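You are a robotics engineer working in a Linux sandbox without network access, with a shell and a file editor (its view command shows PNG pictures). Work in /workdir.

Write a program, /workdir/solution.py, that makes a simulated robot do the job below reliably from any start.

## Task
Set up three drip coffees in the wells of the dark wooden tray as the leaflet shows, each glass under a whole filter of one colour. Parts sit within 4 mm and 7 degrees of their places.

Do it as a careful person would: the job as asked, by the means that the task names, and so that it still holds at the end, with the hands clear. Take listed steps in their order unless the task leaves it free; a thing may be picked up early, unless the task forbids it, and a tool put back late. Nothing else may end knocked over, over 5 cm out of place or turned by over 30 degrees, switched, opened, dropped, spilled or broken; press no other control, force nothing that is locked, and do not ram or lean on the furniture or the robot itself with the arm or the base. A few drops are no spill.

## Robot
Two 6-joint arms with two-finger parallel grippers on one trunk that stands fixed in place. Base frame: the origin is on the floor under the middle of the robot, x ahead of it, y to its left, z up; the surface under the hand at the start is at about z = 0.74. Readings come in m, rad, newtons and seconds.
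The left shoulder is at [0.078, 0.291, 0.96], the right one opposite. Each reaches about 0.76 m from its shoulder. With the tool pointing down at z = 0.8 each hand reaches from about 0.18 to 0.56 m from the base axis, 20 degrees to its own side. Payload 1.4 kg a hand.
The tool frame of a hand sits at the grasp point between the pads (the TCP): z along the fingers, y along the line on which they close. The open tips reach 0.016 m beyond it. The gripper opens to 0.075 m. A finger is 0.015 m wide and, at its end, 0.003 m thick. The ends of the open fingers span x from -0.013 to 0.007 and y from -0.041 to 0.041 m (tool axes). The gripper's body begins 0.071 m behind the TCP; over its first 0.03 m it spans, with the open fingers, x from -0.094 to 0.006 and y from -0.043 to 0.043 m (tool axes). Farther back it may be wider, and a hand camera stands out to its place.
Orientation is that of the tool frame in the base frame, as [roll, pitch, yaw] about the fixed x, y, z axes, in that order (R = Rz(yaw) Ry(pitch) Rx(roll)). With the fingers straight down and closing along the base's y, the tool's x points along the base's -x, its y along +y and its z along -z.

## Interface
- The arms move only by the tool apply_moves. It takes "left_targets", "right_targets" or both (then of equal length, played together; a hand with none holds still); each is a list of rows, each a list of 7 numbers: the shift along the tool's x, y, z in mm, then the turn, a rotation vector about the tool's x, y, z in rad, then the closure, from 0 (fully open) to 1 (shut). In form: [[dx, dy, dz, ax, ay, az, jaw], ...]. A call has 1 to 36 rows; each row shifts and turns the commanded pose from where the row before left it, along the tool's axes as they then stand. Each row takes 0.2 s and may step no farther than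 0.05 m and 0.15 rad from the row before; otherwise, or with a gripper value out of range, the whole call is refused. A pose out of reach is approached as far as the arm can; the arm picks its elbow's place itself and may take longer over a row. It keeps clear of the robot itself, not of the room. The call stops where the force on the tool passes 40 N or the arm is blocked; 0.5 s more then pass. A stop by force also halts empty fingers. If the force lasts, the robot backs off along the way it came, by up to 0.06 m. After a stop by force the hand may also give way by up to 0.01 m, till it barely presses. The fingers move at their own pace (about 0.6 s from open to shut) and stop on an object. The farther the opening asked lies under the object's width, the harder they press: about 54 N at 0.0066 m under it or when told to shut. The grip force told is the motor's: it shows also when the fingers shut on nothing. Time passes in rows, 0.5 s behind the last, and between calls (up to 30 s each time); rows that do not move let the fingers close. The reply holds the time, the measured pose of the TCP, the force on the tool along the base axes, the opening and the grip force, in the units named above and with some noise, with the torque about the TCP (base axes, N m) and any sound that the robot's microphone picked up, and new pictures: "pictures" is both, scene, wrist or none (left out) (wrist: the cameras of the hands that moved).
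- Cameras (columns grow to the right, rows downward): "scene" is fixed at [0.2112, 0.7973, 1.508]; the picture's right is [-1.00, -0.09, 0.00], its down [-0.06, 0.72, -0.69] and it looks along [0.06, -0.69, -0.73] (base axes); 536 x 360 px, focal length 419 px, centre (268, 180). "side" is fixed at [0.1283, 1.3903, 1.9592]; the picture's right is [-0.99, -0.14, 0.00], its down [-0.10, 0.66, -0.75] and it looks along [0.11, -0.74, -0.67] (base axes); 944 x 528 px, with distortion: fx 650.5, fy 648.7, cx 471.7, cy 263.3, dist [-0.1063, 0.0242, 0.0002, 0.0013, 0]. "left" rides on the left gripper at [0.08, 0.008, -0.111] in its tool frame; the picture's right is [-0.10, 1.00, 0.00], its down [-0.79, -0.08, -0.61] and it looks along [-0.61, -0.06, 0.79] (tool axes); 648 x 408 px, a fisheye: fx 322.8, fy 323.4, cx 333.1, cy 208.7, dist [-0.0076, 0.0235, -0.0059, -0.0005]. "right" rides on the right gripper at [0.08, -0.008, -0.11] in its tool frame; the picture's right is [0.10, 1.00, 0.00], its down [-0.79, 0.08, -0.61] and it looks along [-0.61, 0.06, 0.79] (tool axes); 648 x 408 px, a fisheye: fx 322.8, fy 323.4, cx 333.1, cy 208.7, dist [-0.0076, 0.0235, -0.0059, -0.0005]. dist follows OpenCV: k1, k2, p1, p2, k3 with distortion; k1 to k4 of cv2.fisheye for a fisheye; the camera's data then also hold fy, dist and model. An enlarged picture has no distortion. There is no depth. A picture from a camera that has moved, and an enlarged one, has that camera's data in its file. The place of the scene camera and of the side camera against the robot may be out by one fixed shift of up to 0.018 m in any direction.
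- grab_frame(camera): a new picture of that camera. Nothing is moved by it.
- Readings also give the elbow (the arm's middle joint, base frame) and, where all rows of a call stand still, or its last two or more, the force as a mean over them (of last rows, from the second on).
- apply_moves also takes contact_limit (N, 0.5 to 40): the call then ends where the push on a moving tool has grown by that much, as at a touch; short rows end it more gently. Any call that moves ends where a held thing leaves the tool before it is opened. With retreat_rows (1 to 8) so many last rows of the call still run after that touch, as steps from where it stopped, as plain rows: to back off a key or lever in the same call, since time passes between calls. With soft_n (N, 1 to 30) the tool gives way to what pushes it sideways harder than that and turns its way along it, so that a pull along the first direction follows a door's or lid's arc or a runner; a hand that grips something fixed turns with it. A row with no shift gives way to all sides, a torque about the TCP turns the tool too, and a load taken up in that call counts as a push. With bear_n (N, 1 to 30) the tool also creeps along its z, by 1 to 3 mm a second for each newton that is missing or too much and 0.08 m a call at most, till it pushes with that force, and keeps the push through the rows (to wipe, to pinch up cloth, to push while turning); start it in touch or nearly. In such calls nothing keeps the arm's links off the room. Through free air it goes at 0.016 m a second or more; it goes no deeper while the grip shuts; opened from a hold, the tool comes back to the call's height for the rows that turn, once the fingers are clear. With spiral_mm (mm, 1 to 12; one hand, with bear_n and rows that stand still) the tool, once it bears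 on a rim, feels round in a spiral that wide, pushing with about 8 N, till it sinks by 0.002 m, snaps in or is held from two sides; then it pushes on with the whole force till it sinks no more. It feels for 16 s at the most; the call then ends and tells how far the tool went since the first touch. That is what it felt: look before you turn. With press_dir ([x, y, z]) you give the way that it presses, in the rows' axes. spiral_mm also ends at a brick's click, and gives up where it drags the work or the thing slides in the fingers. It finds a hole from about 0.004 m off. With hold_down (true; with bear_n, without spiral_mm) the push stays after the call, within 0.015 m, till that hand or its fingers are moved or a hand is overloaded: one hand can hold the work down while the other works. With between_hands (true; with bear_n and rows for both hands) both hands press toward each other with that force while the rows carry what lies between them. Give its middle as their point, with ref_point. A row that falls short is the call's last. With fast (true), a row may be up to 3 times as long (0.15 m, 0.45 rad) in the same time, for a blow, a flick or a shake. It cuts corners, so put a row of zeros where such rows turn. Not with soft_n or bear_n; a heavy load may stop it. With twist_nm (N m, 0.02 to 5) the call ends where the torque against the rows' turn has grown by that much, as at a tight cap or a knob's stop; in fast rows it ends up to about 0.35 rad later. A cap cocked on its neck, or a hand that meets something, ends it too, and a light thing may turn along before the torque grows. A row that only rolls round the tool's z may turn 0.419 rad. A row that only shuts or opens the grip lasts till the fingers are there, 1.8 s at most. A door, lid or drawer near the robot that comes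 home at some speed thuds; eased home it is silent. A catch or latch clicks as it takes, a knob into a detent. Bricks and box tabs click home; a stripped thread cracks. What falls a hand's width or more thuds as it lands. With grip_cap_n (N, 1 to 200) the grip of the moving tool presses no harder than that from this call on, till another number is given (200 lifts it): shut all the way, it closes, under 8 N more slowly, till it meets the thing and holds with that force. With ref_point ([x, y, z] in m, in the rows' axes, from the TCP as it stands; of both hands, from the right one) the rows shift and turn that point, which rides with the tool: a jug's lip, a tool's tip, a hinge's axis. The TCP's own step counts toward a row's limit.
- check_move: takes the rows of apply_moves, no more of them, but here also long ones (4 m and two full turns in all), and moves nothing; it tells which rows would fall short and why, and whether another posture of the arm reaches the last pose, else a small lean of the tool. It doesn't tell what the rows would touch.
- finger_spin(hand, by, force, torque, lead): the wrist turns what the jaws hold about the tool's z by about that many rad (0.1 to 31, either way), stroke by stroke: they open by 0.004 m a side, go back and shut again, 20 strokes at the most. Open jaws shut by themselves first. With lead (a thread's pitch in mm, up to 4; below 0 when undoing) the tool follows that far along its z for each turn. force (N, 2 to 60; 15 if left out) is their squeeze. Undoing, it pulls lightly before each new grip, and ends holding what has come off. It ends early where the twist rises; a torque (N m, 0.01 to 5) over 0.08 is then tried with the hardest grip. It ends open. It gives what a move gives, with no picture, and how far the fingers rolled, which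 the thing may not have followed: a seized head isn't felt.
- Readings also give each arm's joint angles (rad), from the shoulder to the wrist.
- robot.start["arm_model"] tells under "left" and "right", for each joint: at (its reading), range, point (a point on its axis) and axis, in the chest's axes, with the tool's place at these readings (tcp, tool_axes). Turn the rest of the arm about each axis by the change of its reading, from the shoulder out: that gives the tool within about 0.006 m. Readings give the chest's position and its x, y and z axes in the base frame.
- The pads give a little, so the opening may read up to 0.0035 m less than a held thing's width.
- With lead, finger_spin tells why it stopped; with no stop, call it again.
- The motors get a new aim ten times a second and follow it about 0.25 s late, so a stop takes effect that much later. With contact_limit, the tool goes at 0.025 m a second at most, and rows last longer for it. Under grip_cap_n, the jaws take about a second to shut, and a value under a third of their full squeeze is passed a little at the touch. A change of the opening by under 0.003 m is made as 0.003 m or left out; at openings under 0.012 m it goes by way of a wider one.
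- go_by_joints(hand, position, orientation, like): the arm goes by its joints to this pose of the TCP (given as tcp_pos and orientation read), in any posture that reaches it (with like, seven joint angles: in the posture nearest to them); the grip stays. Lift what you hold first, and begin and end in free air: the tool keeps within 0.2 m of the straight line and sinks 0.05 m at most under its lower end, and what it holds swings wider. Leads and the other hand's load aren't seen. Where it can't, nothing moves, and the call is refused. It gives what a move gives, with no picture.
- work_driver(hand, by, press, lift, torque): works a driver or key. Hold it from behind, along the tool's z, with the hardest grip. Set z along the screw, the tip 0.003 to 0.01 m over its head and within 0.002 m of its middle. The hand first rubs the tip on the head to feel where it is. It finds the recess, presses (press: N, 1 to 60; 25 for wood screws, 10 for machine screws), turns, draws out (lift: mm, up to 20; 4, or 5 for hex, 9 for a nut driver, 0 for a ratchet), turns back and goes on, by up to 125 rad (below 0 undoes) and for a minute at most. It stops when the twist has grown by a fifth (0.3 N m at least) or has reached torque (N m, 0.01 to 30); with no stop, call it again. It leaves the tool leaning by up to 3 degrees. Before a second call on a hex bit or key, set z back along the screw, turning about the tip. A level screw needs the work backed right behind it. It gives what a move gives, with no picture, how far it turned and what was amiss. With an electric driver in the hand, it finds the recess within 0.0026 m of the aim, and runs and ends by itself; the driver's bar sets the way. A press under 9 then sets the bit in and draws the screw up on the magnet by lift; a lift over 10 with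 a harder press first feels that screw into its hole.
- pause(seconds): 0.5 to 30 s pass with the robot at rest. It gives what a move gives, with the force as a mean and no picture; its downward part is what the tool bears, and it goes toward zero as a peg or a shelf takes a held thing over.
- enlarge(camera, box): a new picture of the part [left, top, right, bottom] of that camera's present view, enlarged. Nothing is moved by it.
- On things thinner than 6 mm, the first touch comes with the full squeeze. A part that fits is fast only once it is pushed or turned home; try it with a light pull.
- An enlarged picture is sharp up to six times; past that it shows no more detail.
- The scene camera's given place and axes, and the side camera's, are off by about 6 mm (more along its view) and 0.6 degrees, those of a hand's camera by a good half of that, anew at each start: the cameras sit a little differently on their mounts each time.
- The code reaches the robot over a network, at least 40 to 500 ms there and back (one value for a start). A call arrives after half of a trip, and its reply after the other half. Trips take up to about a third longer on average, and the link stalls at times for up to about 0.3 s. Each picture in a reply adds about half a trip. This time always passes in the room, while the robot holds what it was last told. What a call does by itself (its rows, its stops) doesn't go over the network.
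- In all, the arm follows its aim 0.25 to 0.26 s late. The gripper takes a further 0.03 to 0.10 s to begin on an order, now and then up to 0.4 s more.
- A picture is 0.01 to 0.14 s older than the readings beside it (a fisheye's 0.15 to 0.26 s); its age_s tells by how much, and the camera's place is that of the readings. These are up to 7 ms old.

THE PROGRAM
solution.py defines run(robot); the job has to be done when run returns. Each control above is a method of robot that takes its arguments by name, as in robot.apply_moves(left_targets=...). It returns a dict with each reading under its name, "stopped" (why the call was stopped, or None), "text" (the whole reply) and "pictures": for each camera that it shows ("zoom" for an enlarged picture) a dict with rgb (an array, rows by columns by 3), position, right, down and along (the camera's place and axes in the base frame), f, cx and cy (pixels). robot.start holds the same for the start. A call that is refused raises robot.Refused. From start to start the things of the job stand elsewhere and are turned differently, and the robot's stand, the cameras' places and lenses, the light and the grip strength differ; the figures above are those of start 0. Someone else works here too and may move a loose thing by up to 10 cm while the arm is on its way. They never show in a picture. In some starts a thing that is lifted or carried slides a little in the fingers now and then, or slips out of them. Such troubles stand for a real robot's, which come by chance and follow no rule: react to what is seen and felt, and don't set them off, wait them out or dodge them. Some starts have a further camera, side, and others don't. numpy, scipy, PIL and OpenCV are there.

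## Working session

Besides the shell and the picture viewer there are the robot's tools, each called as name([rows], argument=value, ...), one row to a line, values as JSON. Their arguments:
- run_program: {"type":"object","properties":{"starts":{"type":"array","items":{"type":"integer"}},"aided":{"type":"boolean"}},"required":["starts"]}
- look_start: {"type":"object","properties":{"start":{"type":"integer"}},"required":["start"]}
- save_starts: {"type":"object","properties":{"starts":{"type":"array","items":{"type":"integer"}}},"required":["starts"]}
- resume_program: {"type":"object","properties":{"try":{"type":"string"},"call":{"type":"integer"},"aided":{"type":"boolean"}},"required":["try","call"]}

Start 0 reads:
time_s: 0.0
left_tcp_pos: [0.295, 0.1573, 1.0217]
left_orientation: [-3.126, 0.007, 3.14]
left_wrist_force: [0.1, 0.2, 0.2]
left_moment: [0.03, 0.02, -0.03]
left_opening: 0.0751
left_gripper_force: 0.1
left_joint angles: [0.466, 0.159, 0.0, 1.487, 1.484, 1.56, 0.466]
left_elbow: [0.1149, 0.272, 1.2211]
right_tcp_pos: [0.3179, -0.0999, 0.9605]
right_orientation: [3.124, 0.003, -3.136]
right_wrist_force: [-1.0, -0.6, 0.8]
right_moment: [0.04, -0.01, -0.06]
right_opening: 0.0751
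right_gripper_force: 0.0
right_joint angles: [0.579, 0.335, 0.0, 1.508, 1.285, 1.559, 0.574]
right_elbow: [0.149, -0.2409, 1.2089]
chest position: [-0.0001, -0.0001, 0.96]
chest axes: [[1.0, 0.0, 0.0], [0.0, 1.0, 0.0], [0.0, 0.0, 1.0]]
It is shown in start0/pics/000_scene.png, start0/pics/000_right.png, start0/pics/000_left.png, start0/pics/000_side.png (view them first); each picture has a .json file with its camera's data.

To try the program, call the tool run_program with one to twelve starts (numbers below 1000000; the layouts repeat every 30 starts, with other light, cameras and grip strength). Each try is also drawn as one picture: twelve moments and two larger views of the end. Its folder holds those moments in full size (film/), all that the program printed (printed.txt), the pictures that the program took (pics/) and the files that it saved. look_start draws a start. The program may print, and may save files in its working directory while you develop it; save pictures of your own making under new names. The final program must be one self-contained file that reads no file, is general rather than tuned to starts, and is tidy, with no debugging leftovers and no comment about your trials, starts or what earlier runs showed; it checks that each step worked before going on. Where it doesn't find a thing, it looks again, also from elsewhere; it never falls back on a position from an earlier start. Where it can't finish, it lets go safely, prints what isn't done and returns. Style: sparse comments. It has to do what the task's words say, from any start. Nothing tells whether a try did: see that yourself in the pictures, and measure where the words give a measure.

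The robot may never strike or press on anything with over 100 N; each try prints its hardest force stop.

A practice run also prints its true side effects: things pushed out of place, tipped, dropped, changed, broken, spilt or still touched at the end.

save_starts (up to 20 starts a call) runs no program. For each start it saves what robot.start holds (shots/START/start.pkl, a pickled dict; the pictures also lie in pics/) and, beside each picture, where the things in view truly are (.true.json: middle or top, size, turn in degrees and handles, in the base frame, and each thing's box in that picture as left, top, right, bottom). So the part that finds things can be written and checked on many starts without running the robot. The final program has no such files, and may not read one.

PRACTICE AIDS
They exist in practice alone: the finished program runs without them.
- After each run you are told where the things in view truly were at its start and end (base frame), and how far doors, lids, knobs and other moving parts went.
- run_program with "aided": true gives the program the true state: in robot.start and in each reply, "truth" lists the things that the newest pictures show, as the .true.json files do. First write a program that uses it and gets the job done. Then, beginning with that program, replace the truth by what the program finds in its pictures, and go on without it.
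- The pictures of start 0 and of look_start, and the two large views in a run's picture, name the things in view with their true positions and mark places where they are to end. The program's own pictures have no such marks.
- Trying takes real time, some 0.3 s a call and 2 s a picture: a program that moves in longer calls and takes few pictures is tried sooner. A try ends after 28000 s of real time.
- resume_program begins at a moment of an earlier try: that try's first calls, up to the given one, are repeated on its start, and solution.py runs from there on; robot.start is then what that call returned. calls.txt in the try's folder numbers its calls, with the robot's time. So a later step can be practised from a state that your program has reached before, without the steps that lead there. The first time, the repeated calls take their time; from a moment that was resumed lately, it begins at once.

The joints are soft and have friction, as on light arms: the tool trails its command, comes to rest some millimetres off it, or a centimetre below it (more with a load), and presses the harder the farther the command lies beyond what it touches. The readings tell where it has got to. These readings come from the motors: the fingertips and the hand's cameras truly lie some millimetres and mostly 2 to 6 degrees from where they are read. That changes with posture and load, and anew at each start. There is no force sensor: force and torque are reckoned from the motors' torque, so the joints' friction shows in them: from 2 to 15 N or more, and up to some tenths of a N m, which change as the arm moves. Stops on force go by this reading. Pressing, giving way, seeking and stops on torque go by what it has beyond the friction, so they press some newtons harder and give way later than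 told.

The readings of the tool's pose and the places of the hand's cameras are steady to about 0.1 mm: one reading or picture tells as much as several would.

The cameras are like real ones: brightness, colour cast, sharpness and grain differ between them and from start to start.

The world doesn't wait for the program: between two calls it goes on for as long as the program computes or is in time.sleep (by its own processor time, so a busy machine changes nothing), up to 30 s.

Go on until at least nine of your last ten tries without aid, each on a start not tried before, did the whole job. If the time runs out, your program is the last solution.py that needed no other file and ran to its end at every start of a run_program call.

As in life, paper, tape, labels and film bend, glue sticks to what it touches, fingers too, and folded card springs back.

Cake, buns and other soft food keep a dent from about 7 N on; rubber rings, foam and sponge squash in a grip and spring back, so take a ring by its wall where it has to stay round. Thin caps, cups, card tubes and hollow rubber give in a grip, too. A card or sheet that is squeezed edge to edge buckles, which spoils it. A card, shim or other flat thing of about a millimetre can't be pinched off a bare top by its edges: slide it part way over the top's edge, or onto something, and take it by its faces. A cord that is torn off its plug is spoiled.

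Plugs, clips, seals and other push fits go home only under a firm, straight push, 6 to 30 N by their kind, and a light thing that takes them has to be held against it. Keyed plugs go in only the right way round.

```bash
cd /workdir; ls -laR . | head -60; nproc; free -g; python3 -c "import sys, numpy, scipy, cv2, PIL; print(sys.version, numpy.__version__, scipy.__version__, cv2.__version__, PIL.__version__)"; pip list 2>/dev/null
```

```text
.:
total 16
drwxr-xr-x  4 agent agent 4096 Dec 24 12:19 .
drwxr-xr-x 22 root  root  4096 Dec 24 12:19 ..
drwxr-xr-x  2 agent agent 4096 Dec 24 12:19 pics
drwxr-xr-x  3 agent agent 4096 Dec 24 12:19 start0

./pics:
total 8
drwxr-xr-x 2 agent agent 4096 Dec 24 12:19 .
drwxr-xr-x 4 agent agent 4096 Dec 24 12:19 ..

./start0:
total 12
drwxr-xr-x 3 agent agent 4096 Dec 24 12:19 .
drwxr-xr-x 4 agent agent 4096 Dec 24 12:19 ..
drwxr-xr-x 2 agent agent 4096 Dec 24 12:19 pics

./start0/pics:
total 1996
drwxr-xr-x 2 agent agent   4096 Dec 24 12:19 .
drwxr-xr-x 3 agent agent   4096 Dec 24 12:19 ..
-rw-r--r-- 1 agent agent    272 Jan  1  1970 000_left.json
-rw-r--r-- 1 agent agent 397267 Jan  1  1970 000_left.png
-rw-r--r-- 1 agent agent    276 Jan  1  1970 000_right.json
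-rw-r--r-- 1 agent agent 435085 Jan  1  1970 000_right.png
-rw-r--r-- 1 agent agent    198 Jan  1  1970 000_scene.json
-rw-r--r-- 1 agent agent 363533 Jan  1  1970 000_scene.png
-rw-r--r-- 1 agent agent    276 Jan  1  1970 000_side.json
-rw-r--r-- 1 agent agent 815580 Jan  1  1970 000_side.png
2
               total        used        free      shared  buff/cache   available
Mem:               3           0           3           0           0           3
Swap:              0           0           0
3.13.15 (main, Aug  5 2026, 12:25:43) [GCC 15.3.0] 2.3.5 1.16.1 4.12.0 12.3.0
```

View /workdir/start0/pics/000_scene.png

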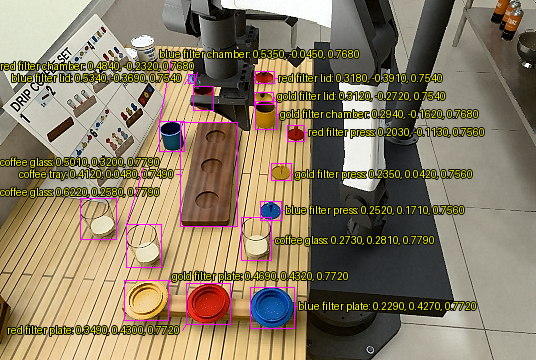

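View /workdir/start0/pics/000_right.png

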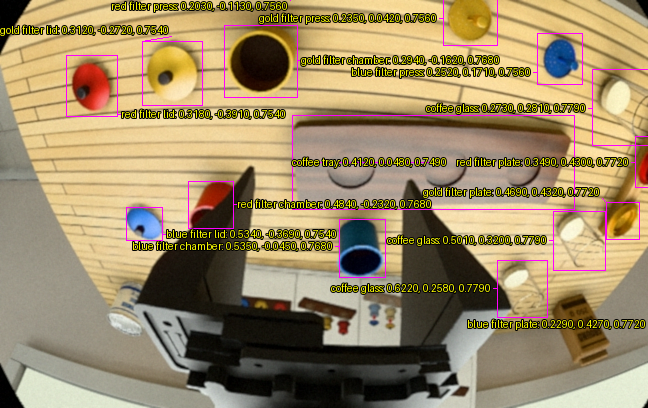

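View /workdir/start0/pics/000_left.png

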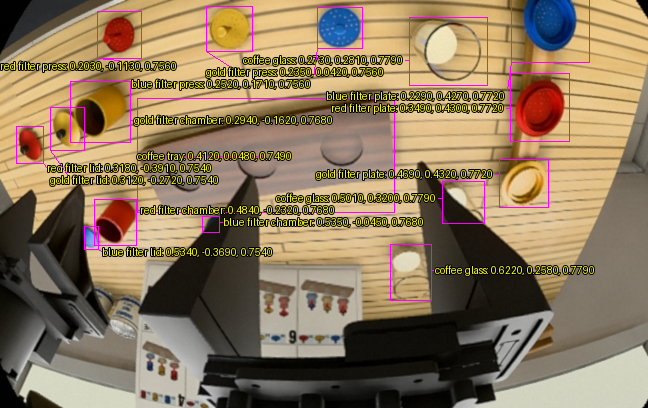

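View /workdir/start0/pics/000_side.png

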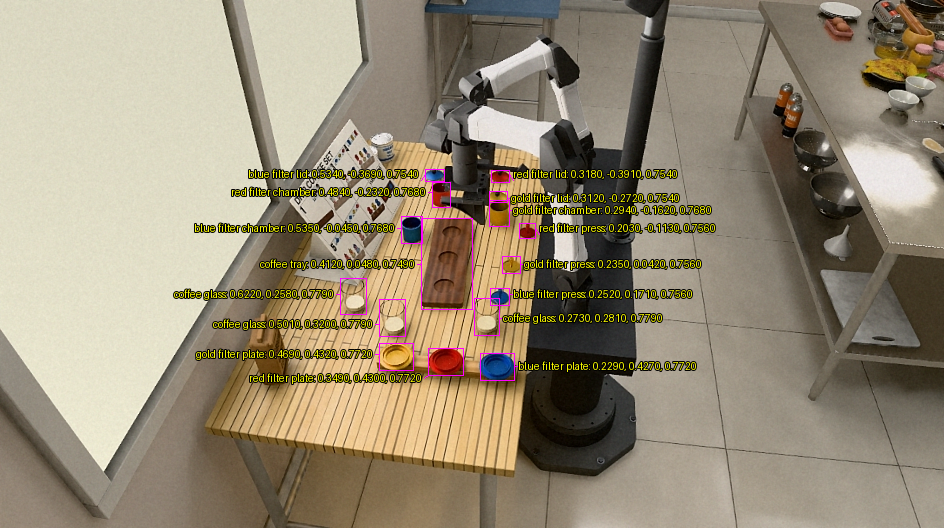

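save_starts(starts=[0,1,2,3,4,5,6,7,8,9,10,11,12,13,14,15,16,17,18,19])

```text
shots/0: start.pkl, pics/000_scene.true.json, pics/000_right.true.json, pics/000_left.true.json, pics/000_side.true.json
shots/1: start.pkl, pics/000_scene.true.json, pics/000_right.true.json, pics/000_left.true.json, pics/000_side.true.json
shots/2: start.pkl, pics/000_scene.true.json, pics/000_right.true.json, pics/000_left.true.json, pics/000_side.true.json
shots/3: start.pkl, pics/000_scene.true.json, pics/000_right.true.json, pics/000_left.true.json, pics/000_side.true.json
shots/4: start.pkl, pics/000_scene.true.json, pics/000_right.true.json, pics/000_left.true.json, pics/000_side.true.json
shots/5: start.pkl, pics/000_scene.true.json, pics/000_right.true.json, pics/000_left.true.json, pics/000_side.true.json
shots/6: start.pkl, pics/000_scene.true.json, pics/000_right.true.json, pics/000_left.true.json, pics/000_side.true.json
shots/7: start.pkl, pics/000_scene.true.json, pics/000_right.true.json, pics/000_left.true.json, pics/000_side.true.json
shots/8: start.pkl, pics/000_scene.true.json, pics/000_right.true.json, pics/000_left.true.json, pics/000_side.true.json
shots/9: start.pkl, pics/000_scene.true.json, pics/000_right.true.json, pics/000_left.true.json, pics/000_side.true.json
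shots/10: start.pkl, pics/000_scene.true.json, pics/000_right.true.json, pics/000_left.true.json, pics/000_side.true.json
shots/11: start.pkl, pics/000_scene.true.json, pics/000_right.true.json, pics/000_left.true.json, pics/000_side.true.json
shots/12: start.pkl, pics/000_scene.true.json, pics/000_right.true.json, pics/000_left.true.json, pics/000_side.true.json
shots/13: start.pkl, pics/000_scene.true.json, pics/000_right.true.json, pics/000_left.true.json, pics/000_side.true.json
shots/14: start.pkl, pics/000_scene.true.json, pics/000_right.true.json, pics/000_left.true.json, pics/000_side.true.json
shots/15: start.pkl, pics/000_scene.true.json, pics/000_right.true.json, pics/000_left.true.json, pics/000_side.true.json
shots/16: start.pkl, pics/000_scene.true.json, pics/000_right.true.json, pics/000_left.true.json, pics/000_side.true.json
shots/17: start.pkl, pics/000_scene.true.json, pics/000_right.true.json, pics/000_left.true.json, pics/000_side.true.json
shots/18: start.pkl, pics/000_scene.true.json, pics/000_right.true.json, pics/000_left.true.json, pics/000_side.true.json
shots/19: start.pkl, pics/000_scene.true.json, pics/000_right.true.json, pics/000_left.true.json, pics/000_side.true.json
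```

```bash
cd /workdir; for f in start0/pics/*.json; do echo $f; cat $f; echo; done; ls -R shots | head -40
```

```text
start0/pics/000_left.json
{"position": [0.2135, 0.1677, 1.1323], "right": [0.099, 0.995, -0.0159], "down": [0.7831, -0.068, 0.6181], "along": [0.614, -0.0737, -0.7859], "f": 322.8, "cx": 333.1, "cy": 208.7, "fy": 323.4, "dist": [-0.0076, 0.0235, -0.0059, -0.0005], "model": "fisheye", "age_s": 0.2}
start0/pics/000_right.json
{"position": [0.238, -0.1098, 1.0702], "right": [-0.1031, 0.9945, 0.0164], "down": [0.7844, 0.0712, 0.6162], "along": [0.6116, 0.0764, -0.7875], "f": 322.8, "cx": 333.1, "cy": 208.7, "fy": 323.4, "dist": [-0.0076, 0.0235, -0.0059, -0.0005], "model": "fisheye", "age_s": 0.216}
start0/pics/000_scene.json
{"position": [0.2112, 0.7973, 1.508], "right": [-0.9963, -0.0863, 0.0], "down": [-0.0626, 0.7228, -0.6882], "along": [0.0594, -0.6856, -0.7255], "f": 419.3, "cx": 268.0, "cy": 180.0, "age_s": 0.091}
start0/pics/000_side.json
{"position": [0.1283, 1.3903, 1.9592], "right": [-0.9895, -0.1444, 0.0], "down": [-0.0962, 0.6592, -0.7458], "along": [0.1077, -0.738, -0.6662], "f": 650.5, "cx": 471.7, "cy": 263.3, "fy": 648.7, "dist": [-0.1063, 0.0242, 0.0002, 0.0013, 0], "model": "radial", "age_s": 0.064}
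shots:
0
1
10
11
12
13
14
15
16
17
18
19
2
3
4
5
6
7
8
9

shots/0:
pics
start.pkl

shots/0/pics:
000_left.json
000_left.png
000_left.true.json
000_right.json
000_right.png
000_right.true.json
000_scene.json
000_scene.png
000_scene.true.json
000_side.json
000_side.png
000_side.true.json
```

save_starts(starts=[20,21,22,23,24,25,26,27,28,29,30,31,32,33,34,35,36,37,38,39])

```text
shots/20: start.pkl, pics/000_scene.true.json, pics/000_right.true.json, pics/000_left.true.json, pics/000_side.true.json
shots/21: start.pkl, pics/000_scene.true.json, pics/000_right.true.json, pics/000_left.true.json, pics/000_side.true.json
shots/22: start.pkl, pics/000_scene.true.json, pics/000_right.true.json, pics/000_left.true.json, pics/000_side.true.json
shots/23: start.pkl, pics/000_scene.true.json, pics/000_right.true.json, pics/000_left.true.json, pics/000_side.true.json
shots/24: start.pkl, pics/000_scene.true.json, pics/000_right.true.json, pics/000_left.true.json, pics/000_side.true.json
shots/25: start.pkl, pics/000_scene.true.json, pics/000_right.true.json, pics/000_left.true.json, pics/000_side.true.json
shots/26: start.pkl, pics/000_scene.true.json, pics/000_right.true.json, pics/000_left.true.json, pics/000_side.true.json
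shots/27: start.pkl, pics/000_scene.true.json, pics/000_right.true.json, pics/000_left.true.json, pics/000_side.true.json
shots/28: start.pkl, pics/000_scene.true.json, pics/000_right.true.json, pics/000_left.true.json, pics/000_side.true.json
shots/29: start.pkl, pics/000_scene.true.json, pics/000_right.true.json, pics/000_left.true.json, pics/000_side.true.json
shots/30: start.pkl, pics/000_scene.true.json, pics/000_right.true.json, pics/000_left.true.json, pics/000_side.true.json
shots/31: start.pkl, pics/000_scene.true.json, pics/000_right.true.json, pics/000_left.true.json, pics/000_side.true.json
shots/32: start.pkl, pics/000_scene.true.json, pics/000_right.true.json, pics/000_left.true.json, pics/000_side.true.json
shots/33: start.pkl, pics/000_scene.true.json, pics/000_right.true.json, pics/000_left.true.json, pics/000_side.true.json
shots/34: start.pkl, pics/000_scene.true.json, pics/000_right.true.json, pics/000_left.true.json, pics/000_side.true.json
shots/35: start.pkl, pics/000_scene.true.json, pics/000_right.true.json, pics/000_left.true.json, pics/000_side.true.json
shots/36: start.pkl, pics/000_scene.true.json, pics/000_right.true.json, pics/000_left.true.json, pics/000_side.true.json
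shots/37: start.pkl, pics/000_scene.true.json, pics/000_right.true.json, pics/000_left.true.json, pics/000_side.true.json
shots/38: start.pkl, pics/000_scene.true.json, pics/000_right.true.json, pics/000_left.true.json, pics/000_side.true.json
shots/39: start.pkl, pics/000_scene.true.json, pics/000_right.true.json, pics/000_left.true.json, pics/000_side.true.json
```

```bash
cd /workdir; cat shots/0/pics/000_scene.true.json; echo; python3 -c "
import pickle
s=pickle.load(open('shots/0/start.pkl','rb'))
for k,v in s.items():
    if k=='pictures':
        for c,p in v.items(): print(c,{a:(b.shape if a=='rgb' else b) for a,b in p.items()})
    else: print(k,':',v)
"
```

```text
{"time_s": 0.0, "things": [{"name": "coffee tray", "centre": [0.412, 0.048, 0.749], "size": [0.36, 0.11, 0.018], "yaw": 95.0, "tilt": 0, "foot_top_z": [0.74, 0.758], "box": [180, 122, 237, 226]}, {"name": "coffee glass", "centre": [0.273, 0.281, 0.779], "size": [0.06, 0.062, 0.078], "yaw": 164.0, "tilt": 0, "foot_top_z": [0.74, 0.818], "box": [241, 217, 271, 260]}, {"name": "red filter plate", "centre": [0.349, 0.43, 0.772], "size": [0.082, 0.082, 0.016], "yaw": -89.0, "tilt": 0, "foot_top_z": [0.764, 0.78], "box": [186, 283, 230, 324]}, {"name": "red filter chamber", "centre": [0.484, -0.232, 0.768], "size": [0.058, 0.059, 0.056], "yaw": -47.0, "tilt": 0, "foot_top_z": [0.74, 0.796], "box": [193, 86, 213, 110]}, {"name": "red filter press", "centre": [0.203, -0.113, 0.756], "size": [0.049, 0.049, 0.033], "yaw": 118.0, "tilt": 0, "foot_top_z": [0.74, 0.773], "box": [287, 125, 304, 141]}, {"name": "red filter lid", "centre": [0.318, -0.391, 0.754], "size": [0.062, 0.062, 0.028], "yaw": 46.0, "tilt": 0, "foot_top_z": [0.74, 0.768], "box": [255, 71, 274, 83]}, {"name": "coffee glass", "centre": [0.622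, 0.258, 0.779], "size": [0.06, 0.062, 0.078], "yaw": 136.0, "tilt": 0, "foot_top_z": [0.74, 0.818], "box": [80, 198, 116, 239]}, {"name": "gold filter plate", "centre": [0.469, 0.432, 0.772], "size": [0.082, 0.082, 0.016], "yaw": -89.0, "tilt": 0, "foot_top_z": [0.764, 0.78], "box": [124, 280, 168, 320]}, {"name": "gold filter chamber", "centre": [0.294, -0.162, 0.768], "size": [0.058, 0.059, 0.056], "yaw": 87.0, "tilt": 0, "foot_top_z": [0.74, 0.796], "box": [255, 101, 276, 129]}, {"name": "gold filter press", "centre": [0.235, 0.042, 0.756], "size": [0.049, 0.049, 0.033], "yaw": 26.0, "tilt": 0, "foot_top_z": [0.74, 0.773], "box": [271, 163, 291, 180]}, {"name": "gold filter lid", "centre": [0.312, -0.272, 0.754], "size": [0.062, 0.062, 0.028], "yaw": -101.0, "tilt": 0, "foot_top_z": [0.74, 0.768], "box": [254, 92, 273, 104]}, {"name": "coffee glass", "centre": [0.501, 0.32, 0.779], "size": [0.06, 0.062, 0.078], "yaw": -112.0, "tilt": 0, "foot_top_z": [0.74, 0.818], "box": [126, 224, 161, 267]}, {"name": "blue filter plate", "centre": [0.229, 0.427, 0.772], "size": [0.082, 0.082, 0.016], "yaw": -89.0, "tilt": 0, "foot_top_z": [0.764, 0.78], "box": [250, 287, 294, 328]}, {"name": "blue filter chamber", "centre": [0.535, -0.045, 0.768], "size": [0.058, 0.059, 0.056], "yaw": 101.0, "tilt": 0, "foot_top_z": [0.74, 0.796], "box": [159, 121, 184, 151]}, {"name": "blue filter press", "centre": [0.252, 0.171, 0.756], "size": [0.049, 0.049, 0.033], "yaw": 96.0, "tilt": 0, "foot_top_z": [0.74, 0.773], "box": [260, 201, 281, 220]}, {"name": "blue filter lid", "centre": [0.534, -0.369, 0.754], "size": [0.062, 0.062, 0.028], "yaw": 118.0, "tilt": 0, "foot_top_z": [0.74, 0.768], "box": [188, 74, 194, 83]}]}
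stopped : None
text : time_s: 0.0
left_tcp_pos: [0.295, 0.1573, 1.0217]
left_orientation: [-3.126, 0.007, 3.14]
left_wrist_force: [0.1, 0.2, 0.2]
left_moment: [0.03, 0.02, -0.03]
left_opening: 0.0751
left_gripper_force: 0.1
left_joint angles: [0.466, 0.159, 0.0, 1.487, 1.484, 1.56, 0.466]
left_elbow: [0.1149, 0.272, 1.2211]
right_tcp_pos: [0.3179, -0.0999, 0.9605]
right_orientation: [3.124, 0.003, -3.136]
right_wrist_force: [-1.0, -0.6, 0.8]
right_moment: [0.04, -0.01, -0.06]
right_opening: 0.0751
right_gripper_force: 0.0
right_joint angles: [0.579, 0.335, 0.0, 1.508, 1.285, 1.559, 0.574]
right_elbow: [0.149, -0.2409, 1.2089]
chest position: [-0.0001, -0.0001, 0.96]
chest axes: [[1.0, 0.0, 0.0], [0.0, 1.0, 0.0], [0.0, 0.0, 1.0]]
time_s : 0.0
left_tcp_pos : [0.295, 0.1573, 1.0217]
left_orientation : [-3.126, 0.007, 3.14]
left_wrist_force : [0.1, 0.2, 0.2]
left_moment : [0.03, 0.02, -0.03]
left_opening : 0.0751
left_gripper_force : 0.1
left_joint angles : [0.466, 0.159, 0.0, 1.487, 1.484, 1.56, 0.466]
left_elbow : [0.1149, 0.272, 1.2211]
right_tcp_pos : [0.3179, -0.0999, 0.9605]
right_orientation : [3.124, 0.003, -3.136]
right_wrist_force : [-1.0, -0.6, 0.8]
right_moment : [0.04, -0.01, -0.06]
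right_opening : 0.0751
right_gripper_force : 0.0
right_joint angles : [0.579, 0.335, 0.0, 1.508, 1.285, 1.559, 0.574]
right_elbow : [0.149, -0.2409, 1.2089]
chest position : [-0.0001, -0.0001, 0.96]
chest axes : [[1.0, 0.0, 0.0], [0.0, 1.0, 0.0], [0.0, 0.0, 1.0]]
scene {'position': array([0.2112, 0.7973, 1.508 ]), 'right': array([-0.9963, -0.0863,  0.    ]), 'down': array([-0.0626,  0.7228, -0.6882]), 'along': array([ 0.0594, -0.6856, -0.7255]), 'f': 419.3, 'cx': 268.0, 'cy': 180.0, 'age_s': 0.091, 'rgb': (360, 536, 3)}
right {'position': array([ 0.238 , -0.1098,  1.0702]), 'right': array([-0.1031,  0.9945,  0.0164]), 'down': array([0.7844, 0.0712, 0.6162]), 'along': array([ 0.6116,  0.0764, -0.7875]), 'f': 322.8, 'cx': 333.1, 'cy': 208.7, 'fy': 323.4, 'dist': array([-0.0076,  0.0235, -0.0059, -0.0005]), 'model': 'fisheye', 'age_s': 0.216, 'rgb': (408, 648, 3)}
left {'position': array([0.2135, 0.1677, 1.1323]), 'right': array([ 0.099 ,  0.995 , -0.0159]), 'down': array([ 0.7831, -0.068 ,  0.6181]), 'along': array([ 0.614 , -0.0737, -0.7859]), 'f': 322.8, 'cx': 333.1, 'cy': 208.7, 'fy': 323.4, 'dist': array([-0.0076,  0.0235, -0.0059, -0.0005]), 'model': 'fisheye', 'age_s': 0.2, 'rgb': (408, 648, 3)}
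side {'position': array([0.1283, 1.3903, 1.9592]), 'right': array([-0.9895, -0.1444,  0.    ]), 'down': array([-0.0962,  0.6592, -0.7458]), 'along': array([ 0.1077, -0.738 , -0.6662]), 'f': 650.5, 'cx': 471.7, 'cy': 263.3, 'fy': 648.7, 'dist': array([-0.1063,  0.0242,  0.0002,  0.0013,  0.    ]), 'model': 'radial', 'age_s': 0.064, 'rgb': (528, 944, 3)}
arm_model : {'left': {'at': [0.4667, 0.15813, 0.0, 1.48685, 1.48353, 1.55963, 0.46513], 'range': [[-2.58309, 3.01942], [-1.53589, 2.05949], [0.0, 0.0], [0.03491, 3.05433], [-1.53589, 1.53589], [0.03491, 3.10669], [-2.05949, 2.05949]], 'point': [[0.06, 0.3, -0.0409], [0.0778, 0.291, 0.0], [0.0778, 0.291, 0.0], [0.115, 0.2723, 0.2607], [0.3372, 0.1603, 0.3023], [0.3733, 0.1421, 0.2289], [0.3383, 0.1593, 0.1931]], 'axis': [[0.0, 0.0, -1.0], [0.45, 0.893, 0.0], [0.0, 0.0, 0.0], [0.45, 0.893, 0.0], [0.45, 0.893, 0.0], [0.893, -0.45, 0.0129], [-0.0066, 0.0157, 0.9999]], 'slides': [False, False, False, False, False, False, False], 'tcp': [0.2951, 0.1574, 0.0618], 'tool_axes': [[-1.0, 0.0016, -0.0066], [0.0017, 0.9999, -0.0157], [0.0066, -0.0157, -0.9999]]}, 'right': {'at': [0.58015, 0.3358, 0.0, 1.50779, 1.28509, 1.55788, 0.57474], 'range': [[-2.58309, 3.01942], [-1.53589, 2.05949], [0.0, 0.0], [0.03491, 3.05433], [-1.53589, 1.53589], [0.03491, 3.10669], [-2.05949, 2.05949]], 'point': [[0.06, -0.3, -0.0409], [0.0767, -0.289, 0.0], [0.0767, -0.289, 0.0], [0.1495, -0.2413, 0.2493], [0.3603, -0.1031, 0.2411], [0.3942, -0.081, 0.1676], [0.3613, -0.102, 0.1318]], 'axis': [[0.0, 0.0, 1.0], [-0.5482, 0.8363, 0.0], [0.0, 0.0, 0.0], [-0.5482, 0.8363, 0.0], [-0.5482, 0.8363, 0.0], [-0.8363, -0.5482, -0.013], [0.0038, 0.0179, -0.9998]], 'slides': [False, False, False, False, False, False, False], 'tcp': [0.3178, -0.0999, 0.0006], 'tool_axes':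 [[-1.0, -0.0055, -0.0039], [-0.0056, 0.9998, 0.0178], [0.0038, 0.0179, -0.9998]]}}
```

```bash
cd /workdir; mkdir -p v; python3 -c "
import pickle, numpy as np, cv2
def mont(ims, n):
    while len(ims)%n: ims.append(np.zeros_like(ims[0]))
    return np.vstack([np.hstack(ims[i:i+n]) for i in range(0,len(ims),n)])
S=[pickle.load(open(f'shots/{i}/start.pkl','rb')) for i in range(40)]
for k in range(0,40,12):
    ims=[]
    for i in range(k,min(40,k+12)):
        im=cv2.resize(S[i]['pictures']['scene']['rgb'][:,:,::-1].copy(),(536,360)); cv2.putText(im,str(i),(5,20),0,0.7,(0,0,255),2); ims.append(im)
    cv2.imwrite(f'v/scene{k}.png',mont(ims,3))
for i,s in enumerate(S):
    p=s['pictures']
    print(i,list(p),p['scene']['position'],p['scene']['along'],p['scene']['f'],p['scene']['rgb'].shape,p['left']['rgb'].shape,p['left']['f'], s['left_tcp_pos'],s['right_tcp_pos'],s['chest position'])
"
```

```text
0 ['scene', 'right', 'left', 'side'] [0.2112 0.7973 1.508 ] [ 0.0594 -0.6856 -0.7255] 419.3 (360, 536, 3) (408, 648, 3) 322.8 [0.295, 0.1573, 1.0217] [0.3179, -0.0999, 0.9605] [-0.0001, -0.0001, 0.96]
1 ['scene', 'right', 'left', 'side'] [0.7402 0.438  1.6774] [-0.3986 -0.3226 -0.8585] 360.2 (360, 536, 3) (408, 648, 3) 322.8 [0.3151, 0.1072, 0.9845] [0.3058, -0.133, 0.959] [-0.0, 0.0001, 0.9603]
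2 ['scene', 'right', 'left', 'side'] [ 0.0069 -1.4014  1.8448] [ 0.2789  0.7667 -0.5782] 494.5 (360, 536, 3) (408, 648, 3) 322.8 [0.2803, 0.4331, 0.9573] [0.3472, -0.1779, 0.96] [0.0001, -0.0001, 0.96]
3 ['scene', 'right', 'left', 'side'] [-0.0052  1.0196  2.2219] [ 0.2665 -0.5615 -0.7834] 494.5 (360, 536, 3) (408, 648, 3) 322.8 [0.2676, 0.4511, 1.0152] [0.2559, -0.4694, 1.0153] [-0.0001, 0.0001, 0.9601]
4 ['scene', 'right', 'left', 'side'] [0.7976 0.4276 1.7195] [-0.3758 -0.3675 -0.8507] 393.4 (360, 536, 3) (408, 648, 3) 322.8 [0.2659, 0.457, 1.0084] [0.3146, -0.1099, 0.9593] [-0.0001, -0.0002, 0.9603]
5 ['scene', 'right', 'left', 'side'] [0.3034 0.9398 1.3777] [ 0.1417 -0.7742 -0.6169] 419.0 (360, 536, 3) (408, 648, 3) 322.8 [0.3001, 0.2592, 1.0082] [0.2654, -0.0618, 0.9868] [0.0001, -0.0, 0.9599]
6 ['scene', 'right', 'left', 'side'] [-0.1063 -1.3592  1.8742] [ 0.3602  0.7069 -0.6088] 494.5 (360, 536, 3) (408, 648, 3) 322.8 [0.257, 0.0912, 1.0193] [0.2778, -0.1847, 1.0202] [-0.0001, -0.0, 0.9602]
7 ['scene', 'right', 'left', 'side'] [0.751  0.563  1.6309] [-0.4323 -0.4276 -0.7939] 397.9 (360, 536, 3) (408, 648, 3) 322.8 [0.3137, 0.1131, 0.9595] [0.318, -0.1053, 0.96] [0.0002, 0.0001, 0.9601]
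8 ['scene', 'right', 'left', 'side'] [0.0192 0.8794 2.0215] [ 0.279  -0.5457 -0.7902] 453.6 (360, 536, 3) (408, 648, 3) 322.8 [0.2504, 0.4745, 1.0074] [0.2719, -0.447, 0.9574] [0.0001, -0.0, 0.9598]
9 ['scene', 'right', 'left', 'side'] [0.7694 0.6234 1.6162] [-0.3478 -0.4842 -0.8029] 326.9 (360, 536, 3) (408, 648, 3) 322.8 [0.3246, 0.0922, 0.9602] [0.3541, -0.1778, 0.9586] [0.0002, -0.0001, 0.96]
10 ['scene', 'right', 'left', 'side'] [-0.0388  1.3723  1.8107] [ 0.2987 -0.7686 -0.5658] 494.5 (360, 536, 3) (408, 648, 3) 322.8 [0.3003, 0.1536, 0.9963] [0.3554, -0.1716, 0.9602] [-0.0002, -0.0001, 0.9601]
11 ['scene', 'right', 'left', 'side'] [-0.5037  0.8708  2.0843] [ 0.5101 -0.4839 -0.7111] 494.5 (360, 536, 3) (408, 648, 3) 322.8 [0.2853, 0.4272, 0.9562] [0.3237, -0.2261, 0.9587] [0.0001, 0.0001, 0.9598]
12 ['scene', 'right', 'left', 'side'] [ 0.1713 -0.4292  1.7027] [ 0.2546  0.4532 -0.8543] 470.1 (360, 536, 3) (408, 648, 3) 322.8 [0.3232, 0.2257, 0.9599] [0.2855, -0.4241, 0.9564] [0.0, 0.0, 0.9601]
13 ['scene', 'right', 'left', 'side'] [0.3224 0.7196 1.5021] [ 0.0204 -0.6578 -0.7529] 400.7 (360, 536, 3) (408, 648, 3) 322.8 [0.3075, 0.1283, 0.9928] [0.3322, -0.2122, 0.9588] [-0.0, -0.0002, 0.9601]
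14 ['scene', 'right', 'left', 'side'] [ 0.2798 -0.7403  1.565 ] [ 0.1289  0.646  -0.7524] 334.5 (360, 536, 3) (408, 648, 3) 322.8 [0.2924, 0.4127, 0.9569] [0.2159, -0.4981, 1.0213] [0.0002, 0.0002, 0.9599]
15 ['scene', 'right', 'left', 'side'] [ 0.7767 -0.9668  1.736 ] [-0.2692  0.6401 -0.7196] 494.5 (360, 536, 3) (408, 648, 3) 322.8 [0.2969, 0.1593, 0.9964] [0.3047, -0.1353, 0.9908] [0.0, 0.0, 0.9599]
16 ['scene', 'right', 'left', 'side'] [-0.0321 -0.4989  1.7279] [ 0.3037  0.3895 -0.8695] 382.4 (360, 536, 3) (408, 648, 3) 322.8 [0.3288, 0.2222, 0.9586] [0.3257, -0.0901, 0.9594] [0.0001, 0.0001, 0.9599]
17 ['scene', 'right', 'left', 'side'] [ 0.5592 -0.5195  1.6424] [-0.2265  0.507  -0.8317] 309.3 (360, 536, 3) (408, 648, 3) 322.8 [0.2899, 0.272, 1.0079] [0.2958, -0.4053, 0.9584] [0.0001, 0.0001, 0.9599]
18 ['scene', 'right', 'left', 'side'] [ 0.0739 -0.813   1.4803] [ 0.3192  0.6584 -0.6816] 419.7 (360, 536, 3) (408, 648, 3) 322.8 [0.2612, 0.0774, 1.0082] [0.3684, -0.223, 0.9597] [-0.0, 0.0001, 0.9599]
19 ['scene', 'right', 'left', 'side'] [ 0.7294 -1.3425  2.0009] [-0.239   0.7103 -0.6621] 494.5 (360, 536, 3) (408, 648, 3) 322.8 [0.3132, 0.1141, 0.9593] [0.3257, -0.2227, 0.9588] [0.0, 0.0, 0.9599]
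20 ['scene', 'right', 'left', 'side'] [0.0897 1.092  1.6938] [ 0.2419 -0.7179 -0.6528] 473.7 (360, 536, 3) (408, 648, 3) 322.8 [0.343, 0.1956, 0.9593] [0.2804, -0.4338, 0.979] [-0.0, -0.0, 0.96]
21 ['scene', 'right', 'left', 'side'] [-0.2334 -0.9395  2.2854] [ 0.3399  0.4719 -0.8135] 494.5 (360, 536, 3) (408, 648, 3) 322.8 [0.2939, 0.4058, 0.9564] [0.3452, -0.2403, 0.9598] [0.0001, -0.0002, 0.96]
22 ['scene', 'right', 'left', 'side'] [ 0.7605 -0.6403  1.5458] [-0.3209  0.6056 -0.7282] 343.7 (360, 536, 3) (408, 648, 3) 322.8 [0.3222, 0.2291, 1.0107] [0.2783, -0.4379, 0.9587] [-0.0, -0.0, 0.96]
23 ['scene', 'right', 'left', 'side'] [0.0734 0.8196 1.3914] [ 0.4808 -0.6529 -0.5853] 474.7 (360, 536, 3) (408, 648, 3) 322.8 [0.3259, 0.224, 0.9809] [0.315, -0.1087, 0.9595] [-0.0, 0.0001, 0.96]
24 ['scene', 'right', 'left', 'side'] [ 0.7189 -0.6495  1.5729] [-0.2267  0.6351 -0.7384] 343.4 (360, 536, 3) (408, 648, 3) 322.8 [0.3418, 0.2006, 0.9594] [0.2756, -0.4409, 0.9572] [-0.0002, -0.0001, 0.96]
25 ['scene', 'right', 'left', 'side'] [ 0.6621 -0.7587  1.482 ] [-0.2634  0.6682 -0.6958] 324.3 (360, 536, 3) (408, 648, 3) 322.8 [0.3172, 0.2377, 0.9592] [0.2814, -0.4337, 0.9801] [-0.0002, -0.0, 0.9599]
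26 ['scene', 'right', 'left', 'side'] [0.6811 0.5206 1.6927] [-0.3361 -0.3747 -0.8641] 341.2 (360, 536, 3) (408, 648, 3) 322.8 [0.2934, 0.1648, 1.0236] [0.3037, -0.1409, 0.9591] [0.0001, 0.0, 0.96]
27 ['scene', 'right', 'left', 'side'] [ 0.7502 -0.5949  1.6503] [-0.3769  0.4253 -0.8229] 317.3 (360, 536, 3) (408, 648, 3) 322.8 [0.3185, 0.0974, 0.9597] [0.3159, -0.2396, 0.9587] [-0.0001, -0.0, 0.96]
28 ['scene', 'right', 'left', 'side'] [ 0.7656 -0.5218  1.6656] [-0.3161  0.4507 -0.8349] 300.7 (360, 536, 3) (408, 648, 3) 322.8 [0.291, 0.1617, 0.9989] [0.2762, -0.4422, 1.0085] [0.0001, -0.0, 0.9601]
29 ['scene', 'right', 'left', 'side'] [ 0.7252 -0.6359  1.4956] [-0.4299  0.5634 -0.7055] 326.0 (360, 536, 3) (408, 648, 3) 322.8 [0.3189, 0.2286, 0.9603] [0.3181, -0.1028, 0.9607] [-0.0001, -0.0001, 0.96]
30 ['scene', 'right', 'left', 'side'] [0.7588 0.4748 1.6726] [-0.4099 -0.3127 -0.8568] 416.2 (360, 536, 3) (408, 648, 3) 322.8 [0.2934, 0.1649, 0.999] [0.2658, -0.0642, 0.9901] [-0.0, 0.0001, 0.9601]
31 ['scene', 'right', 'left', 'side'] [ 0.8051 -0.6144  1.5501] [-0.4425  0.5463 -0.7112] 382.9 (360, 536, 3) (408, 648, 3) 322.8 [0.2601, 0.0797, 0.9892] [0.3065, -0.1286, 0.9586] [0.0, 0.0001, 0.96]
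32 ['scene', 'right', 'left', 'side'] [ 0.7043 -0.7513  1.4367] [-0.3152  0.6811 -0.6609] 334.8 (360, 536, 3) (408, 648, 3) 322.8 [0.2814, 0.4352, 0.9578] [0.3233, -0.2183, 0.9594] [0.0001, 0.0, 0.9601]
33 ['scene', 'right', 'left', 'side'] [ 0.8723 -1.1377  1.5562] [-0.275   0.7897 -0.5484] 494.5 (360, 536, 3) (408, 648, 3) 322.8 [0.3127, 0.1166, 0.9962] [0.3503, -0.1807, 0.9592] [-0.0, 0.0, 0.96]
34 ['scene', 'right', 'left', 'side'] [0.7555 0.5978 1.6067] [-0.2653 -0.5694 -0.7781] 393.0 (360, 536, 3) (408, 648, 3) 322.8 [0.2647, 0.4579, 1.0202] [0.2981, -0.1496, 1.023] [0.0001, 0.0, 0.9599]
35 ['scene', 'right', 'left', 'side'] [ 0.0654 -0.4113  1.6725] [ 0.353   0.4172 -0.8375] 386.7 (360, 536, 3) (408, 648, 3) 322.8 [0.331, 0.2138, 0.9589] [0.2942, -0.4075, 0.9546] [0.0, -0.0001, 0.96]
36 ['scene', 'right', 'left', 'side'] [ 0.1843 -0.8728  1.9082] [ 0.1887  0.6007 -0.7769] 494.5 (360, 536, 3) (408, 648, 3) 322.8 [0.2728, 0.4435, 0.9566] [0.3775, -0.2116, 0.959] [-0.0001, -0.0, 0.9601]
37 ['scene', 'right', 'left', 'side'] [ 0.6924 -0.6323  1.6792] [-0.2558  0.5178 -0.8163] 316.5 (360, 536, 3) (408, 648, 3) 322.8 [0.262, 0.4593, 0.9571] [0.2951, -0.1549, 1.0178] [0.0002, 0.0001, 0.96]
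38 ['scene', 'right', 'left', 'side'] [0.1822 0.8276 1.6379] [ 0.1569 -0.6524 -0.7415] 337.6 (360, 536, 3) (408, 648, 3) 322.8 [0.3053, 0.1379, 1.0196] [0.2729, -0.4479, 0.9572] [0.0, -0.0001, 0.9599]
39 ['scene', 'right', 'left', 'side'] [0.58   0.6829 1.6299] [-0.1898 -0.5498 -0.8135] 319.2 (360, 536, 3) (408, 648, 3) 322.8 [0.3119, 0.1198, 0.9901] [0.2458, -0.4788, 0.9586] [0.0001, -0.0001, 0.9599]
```

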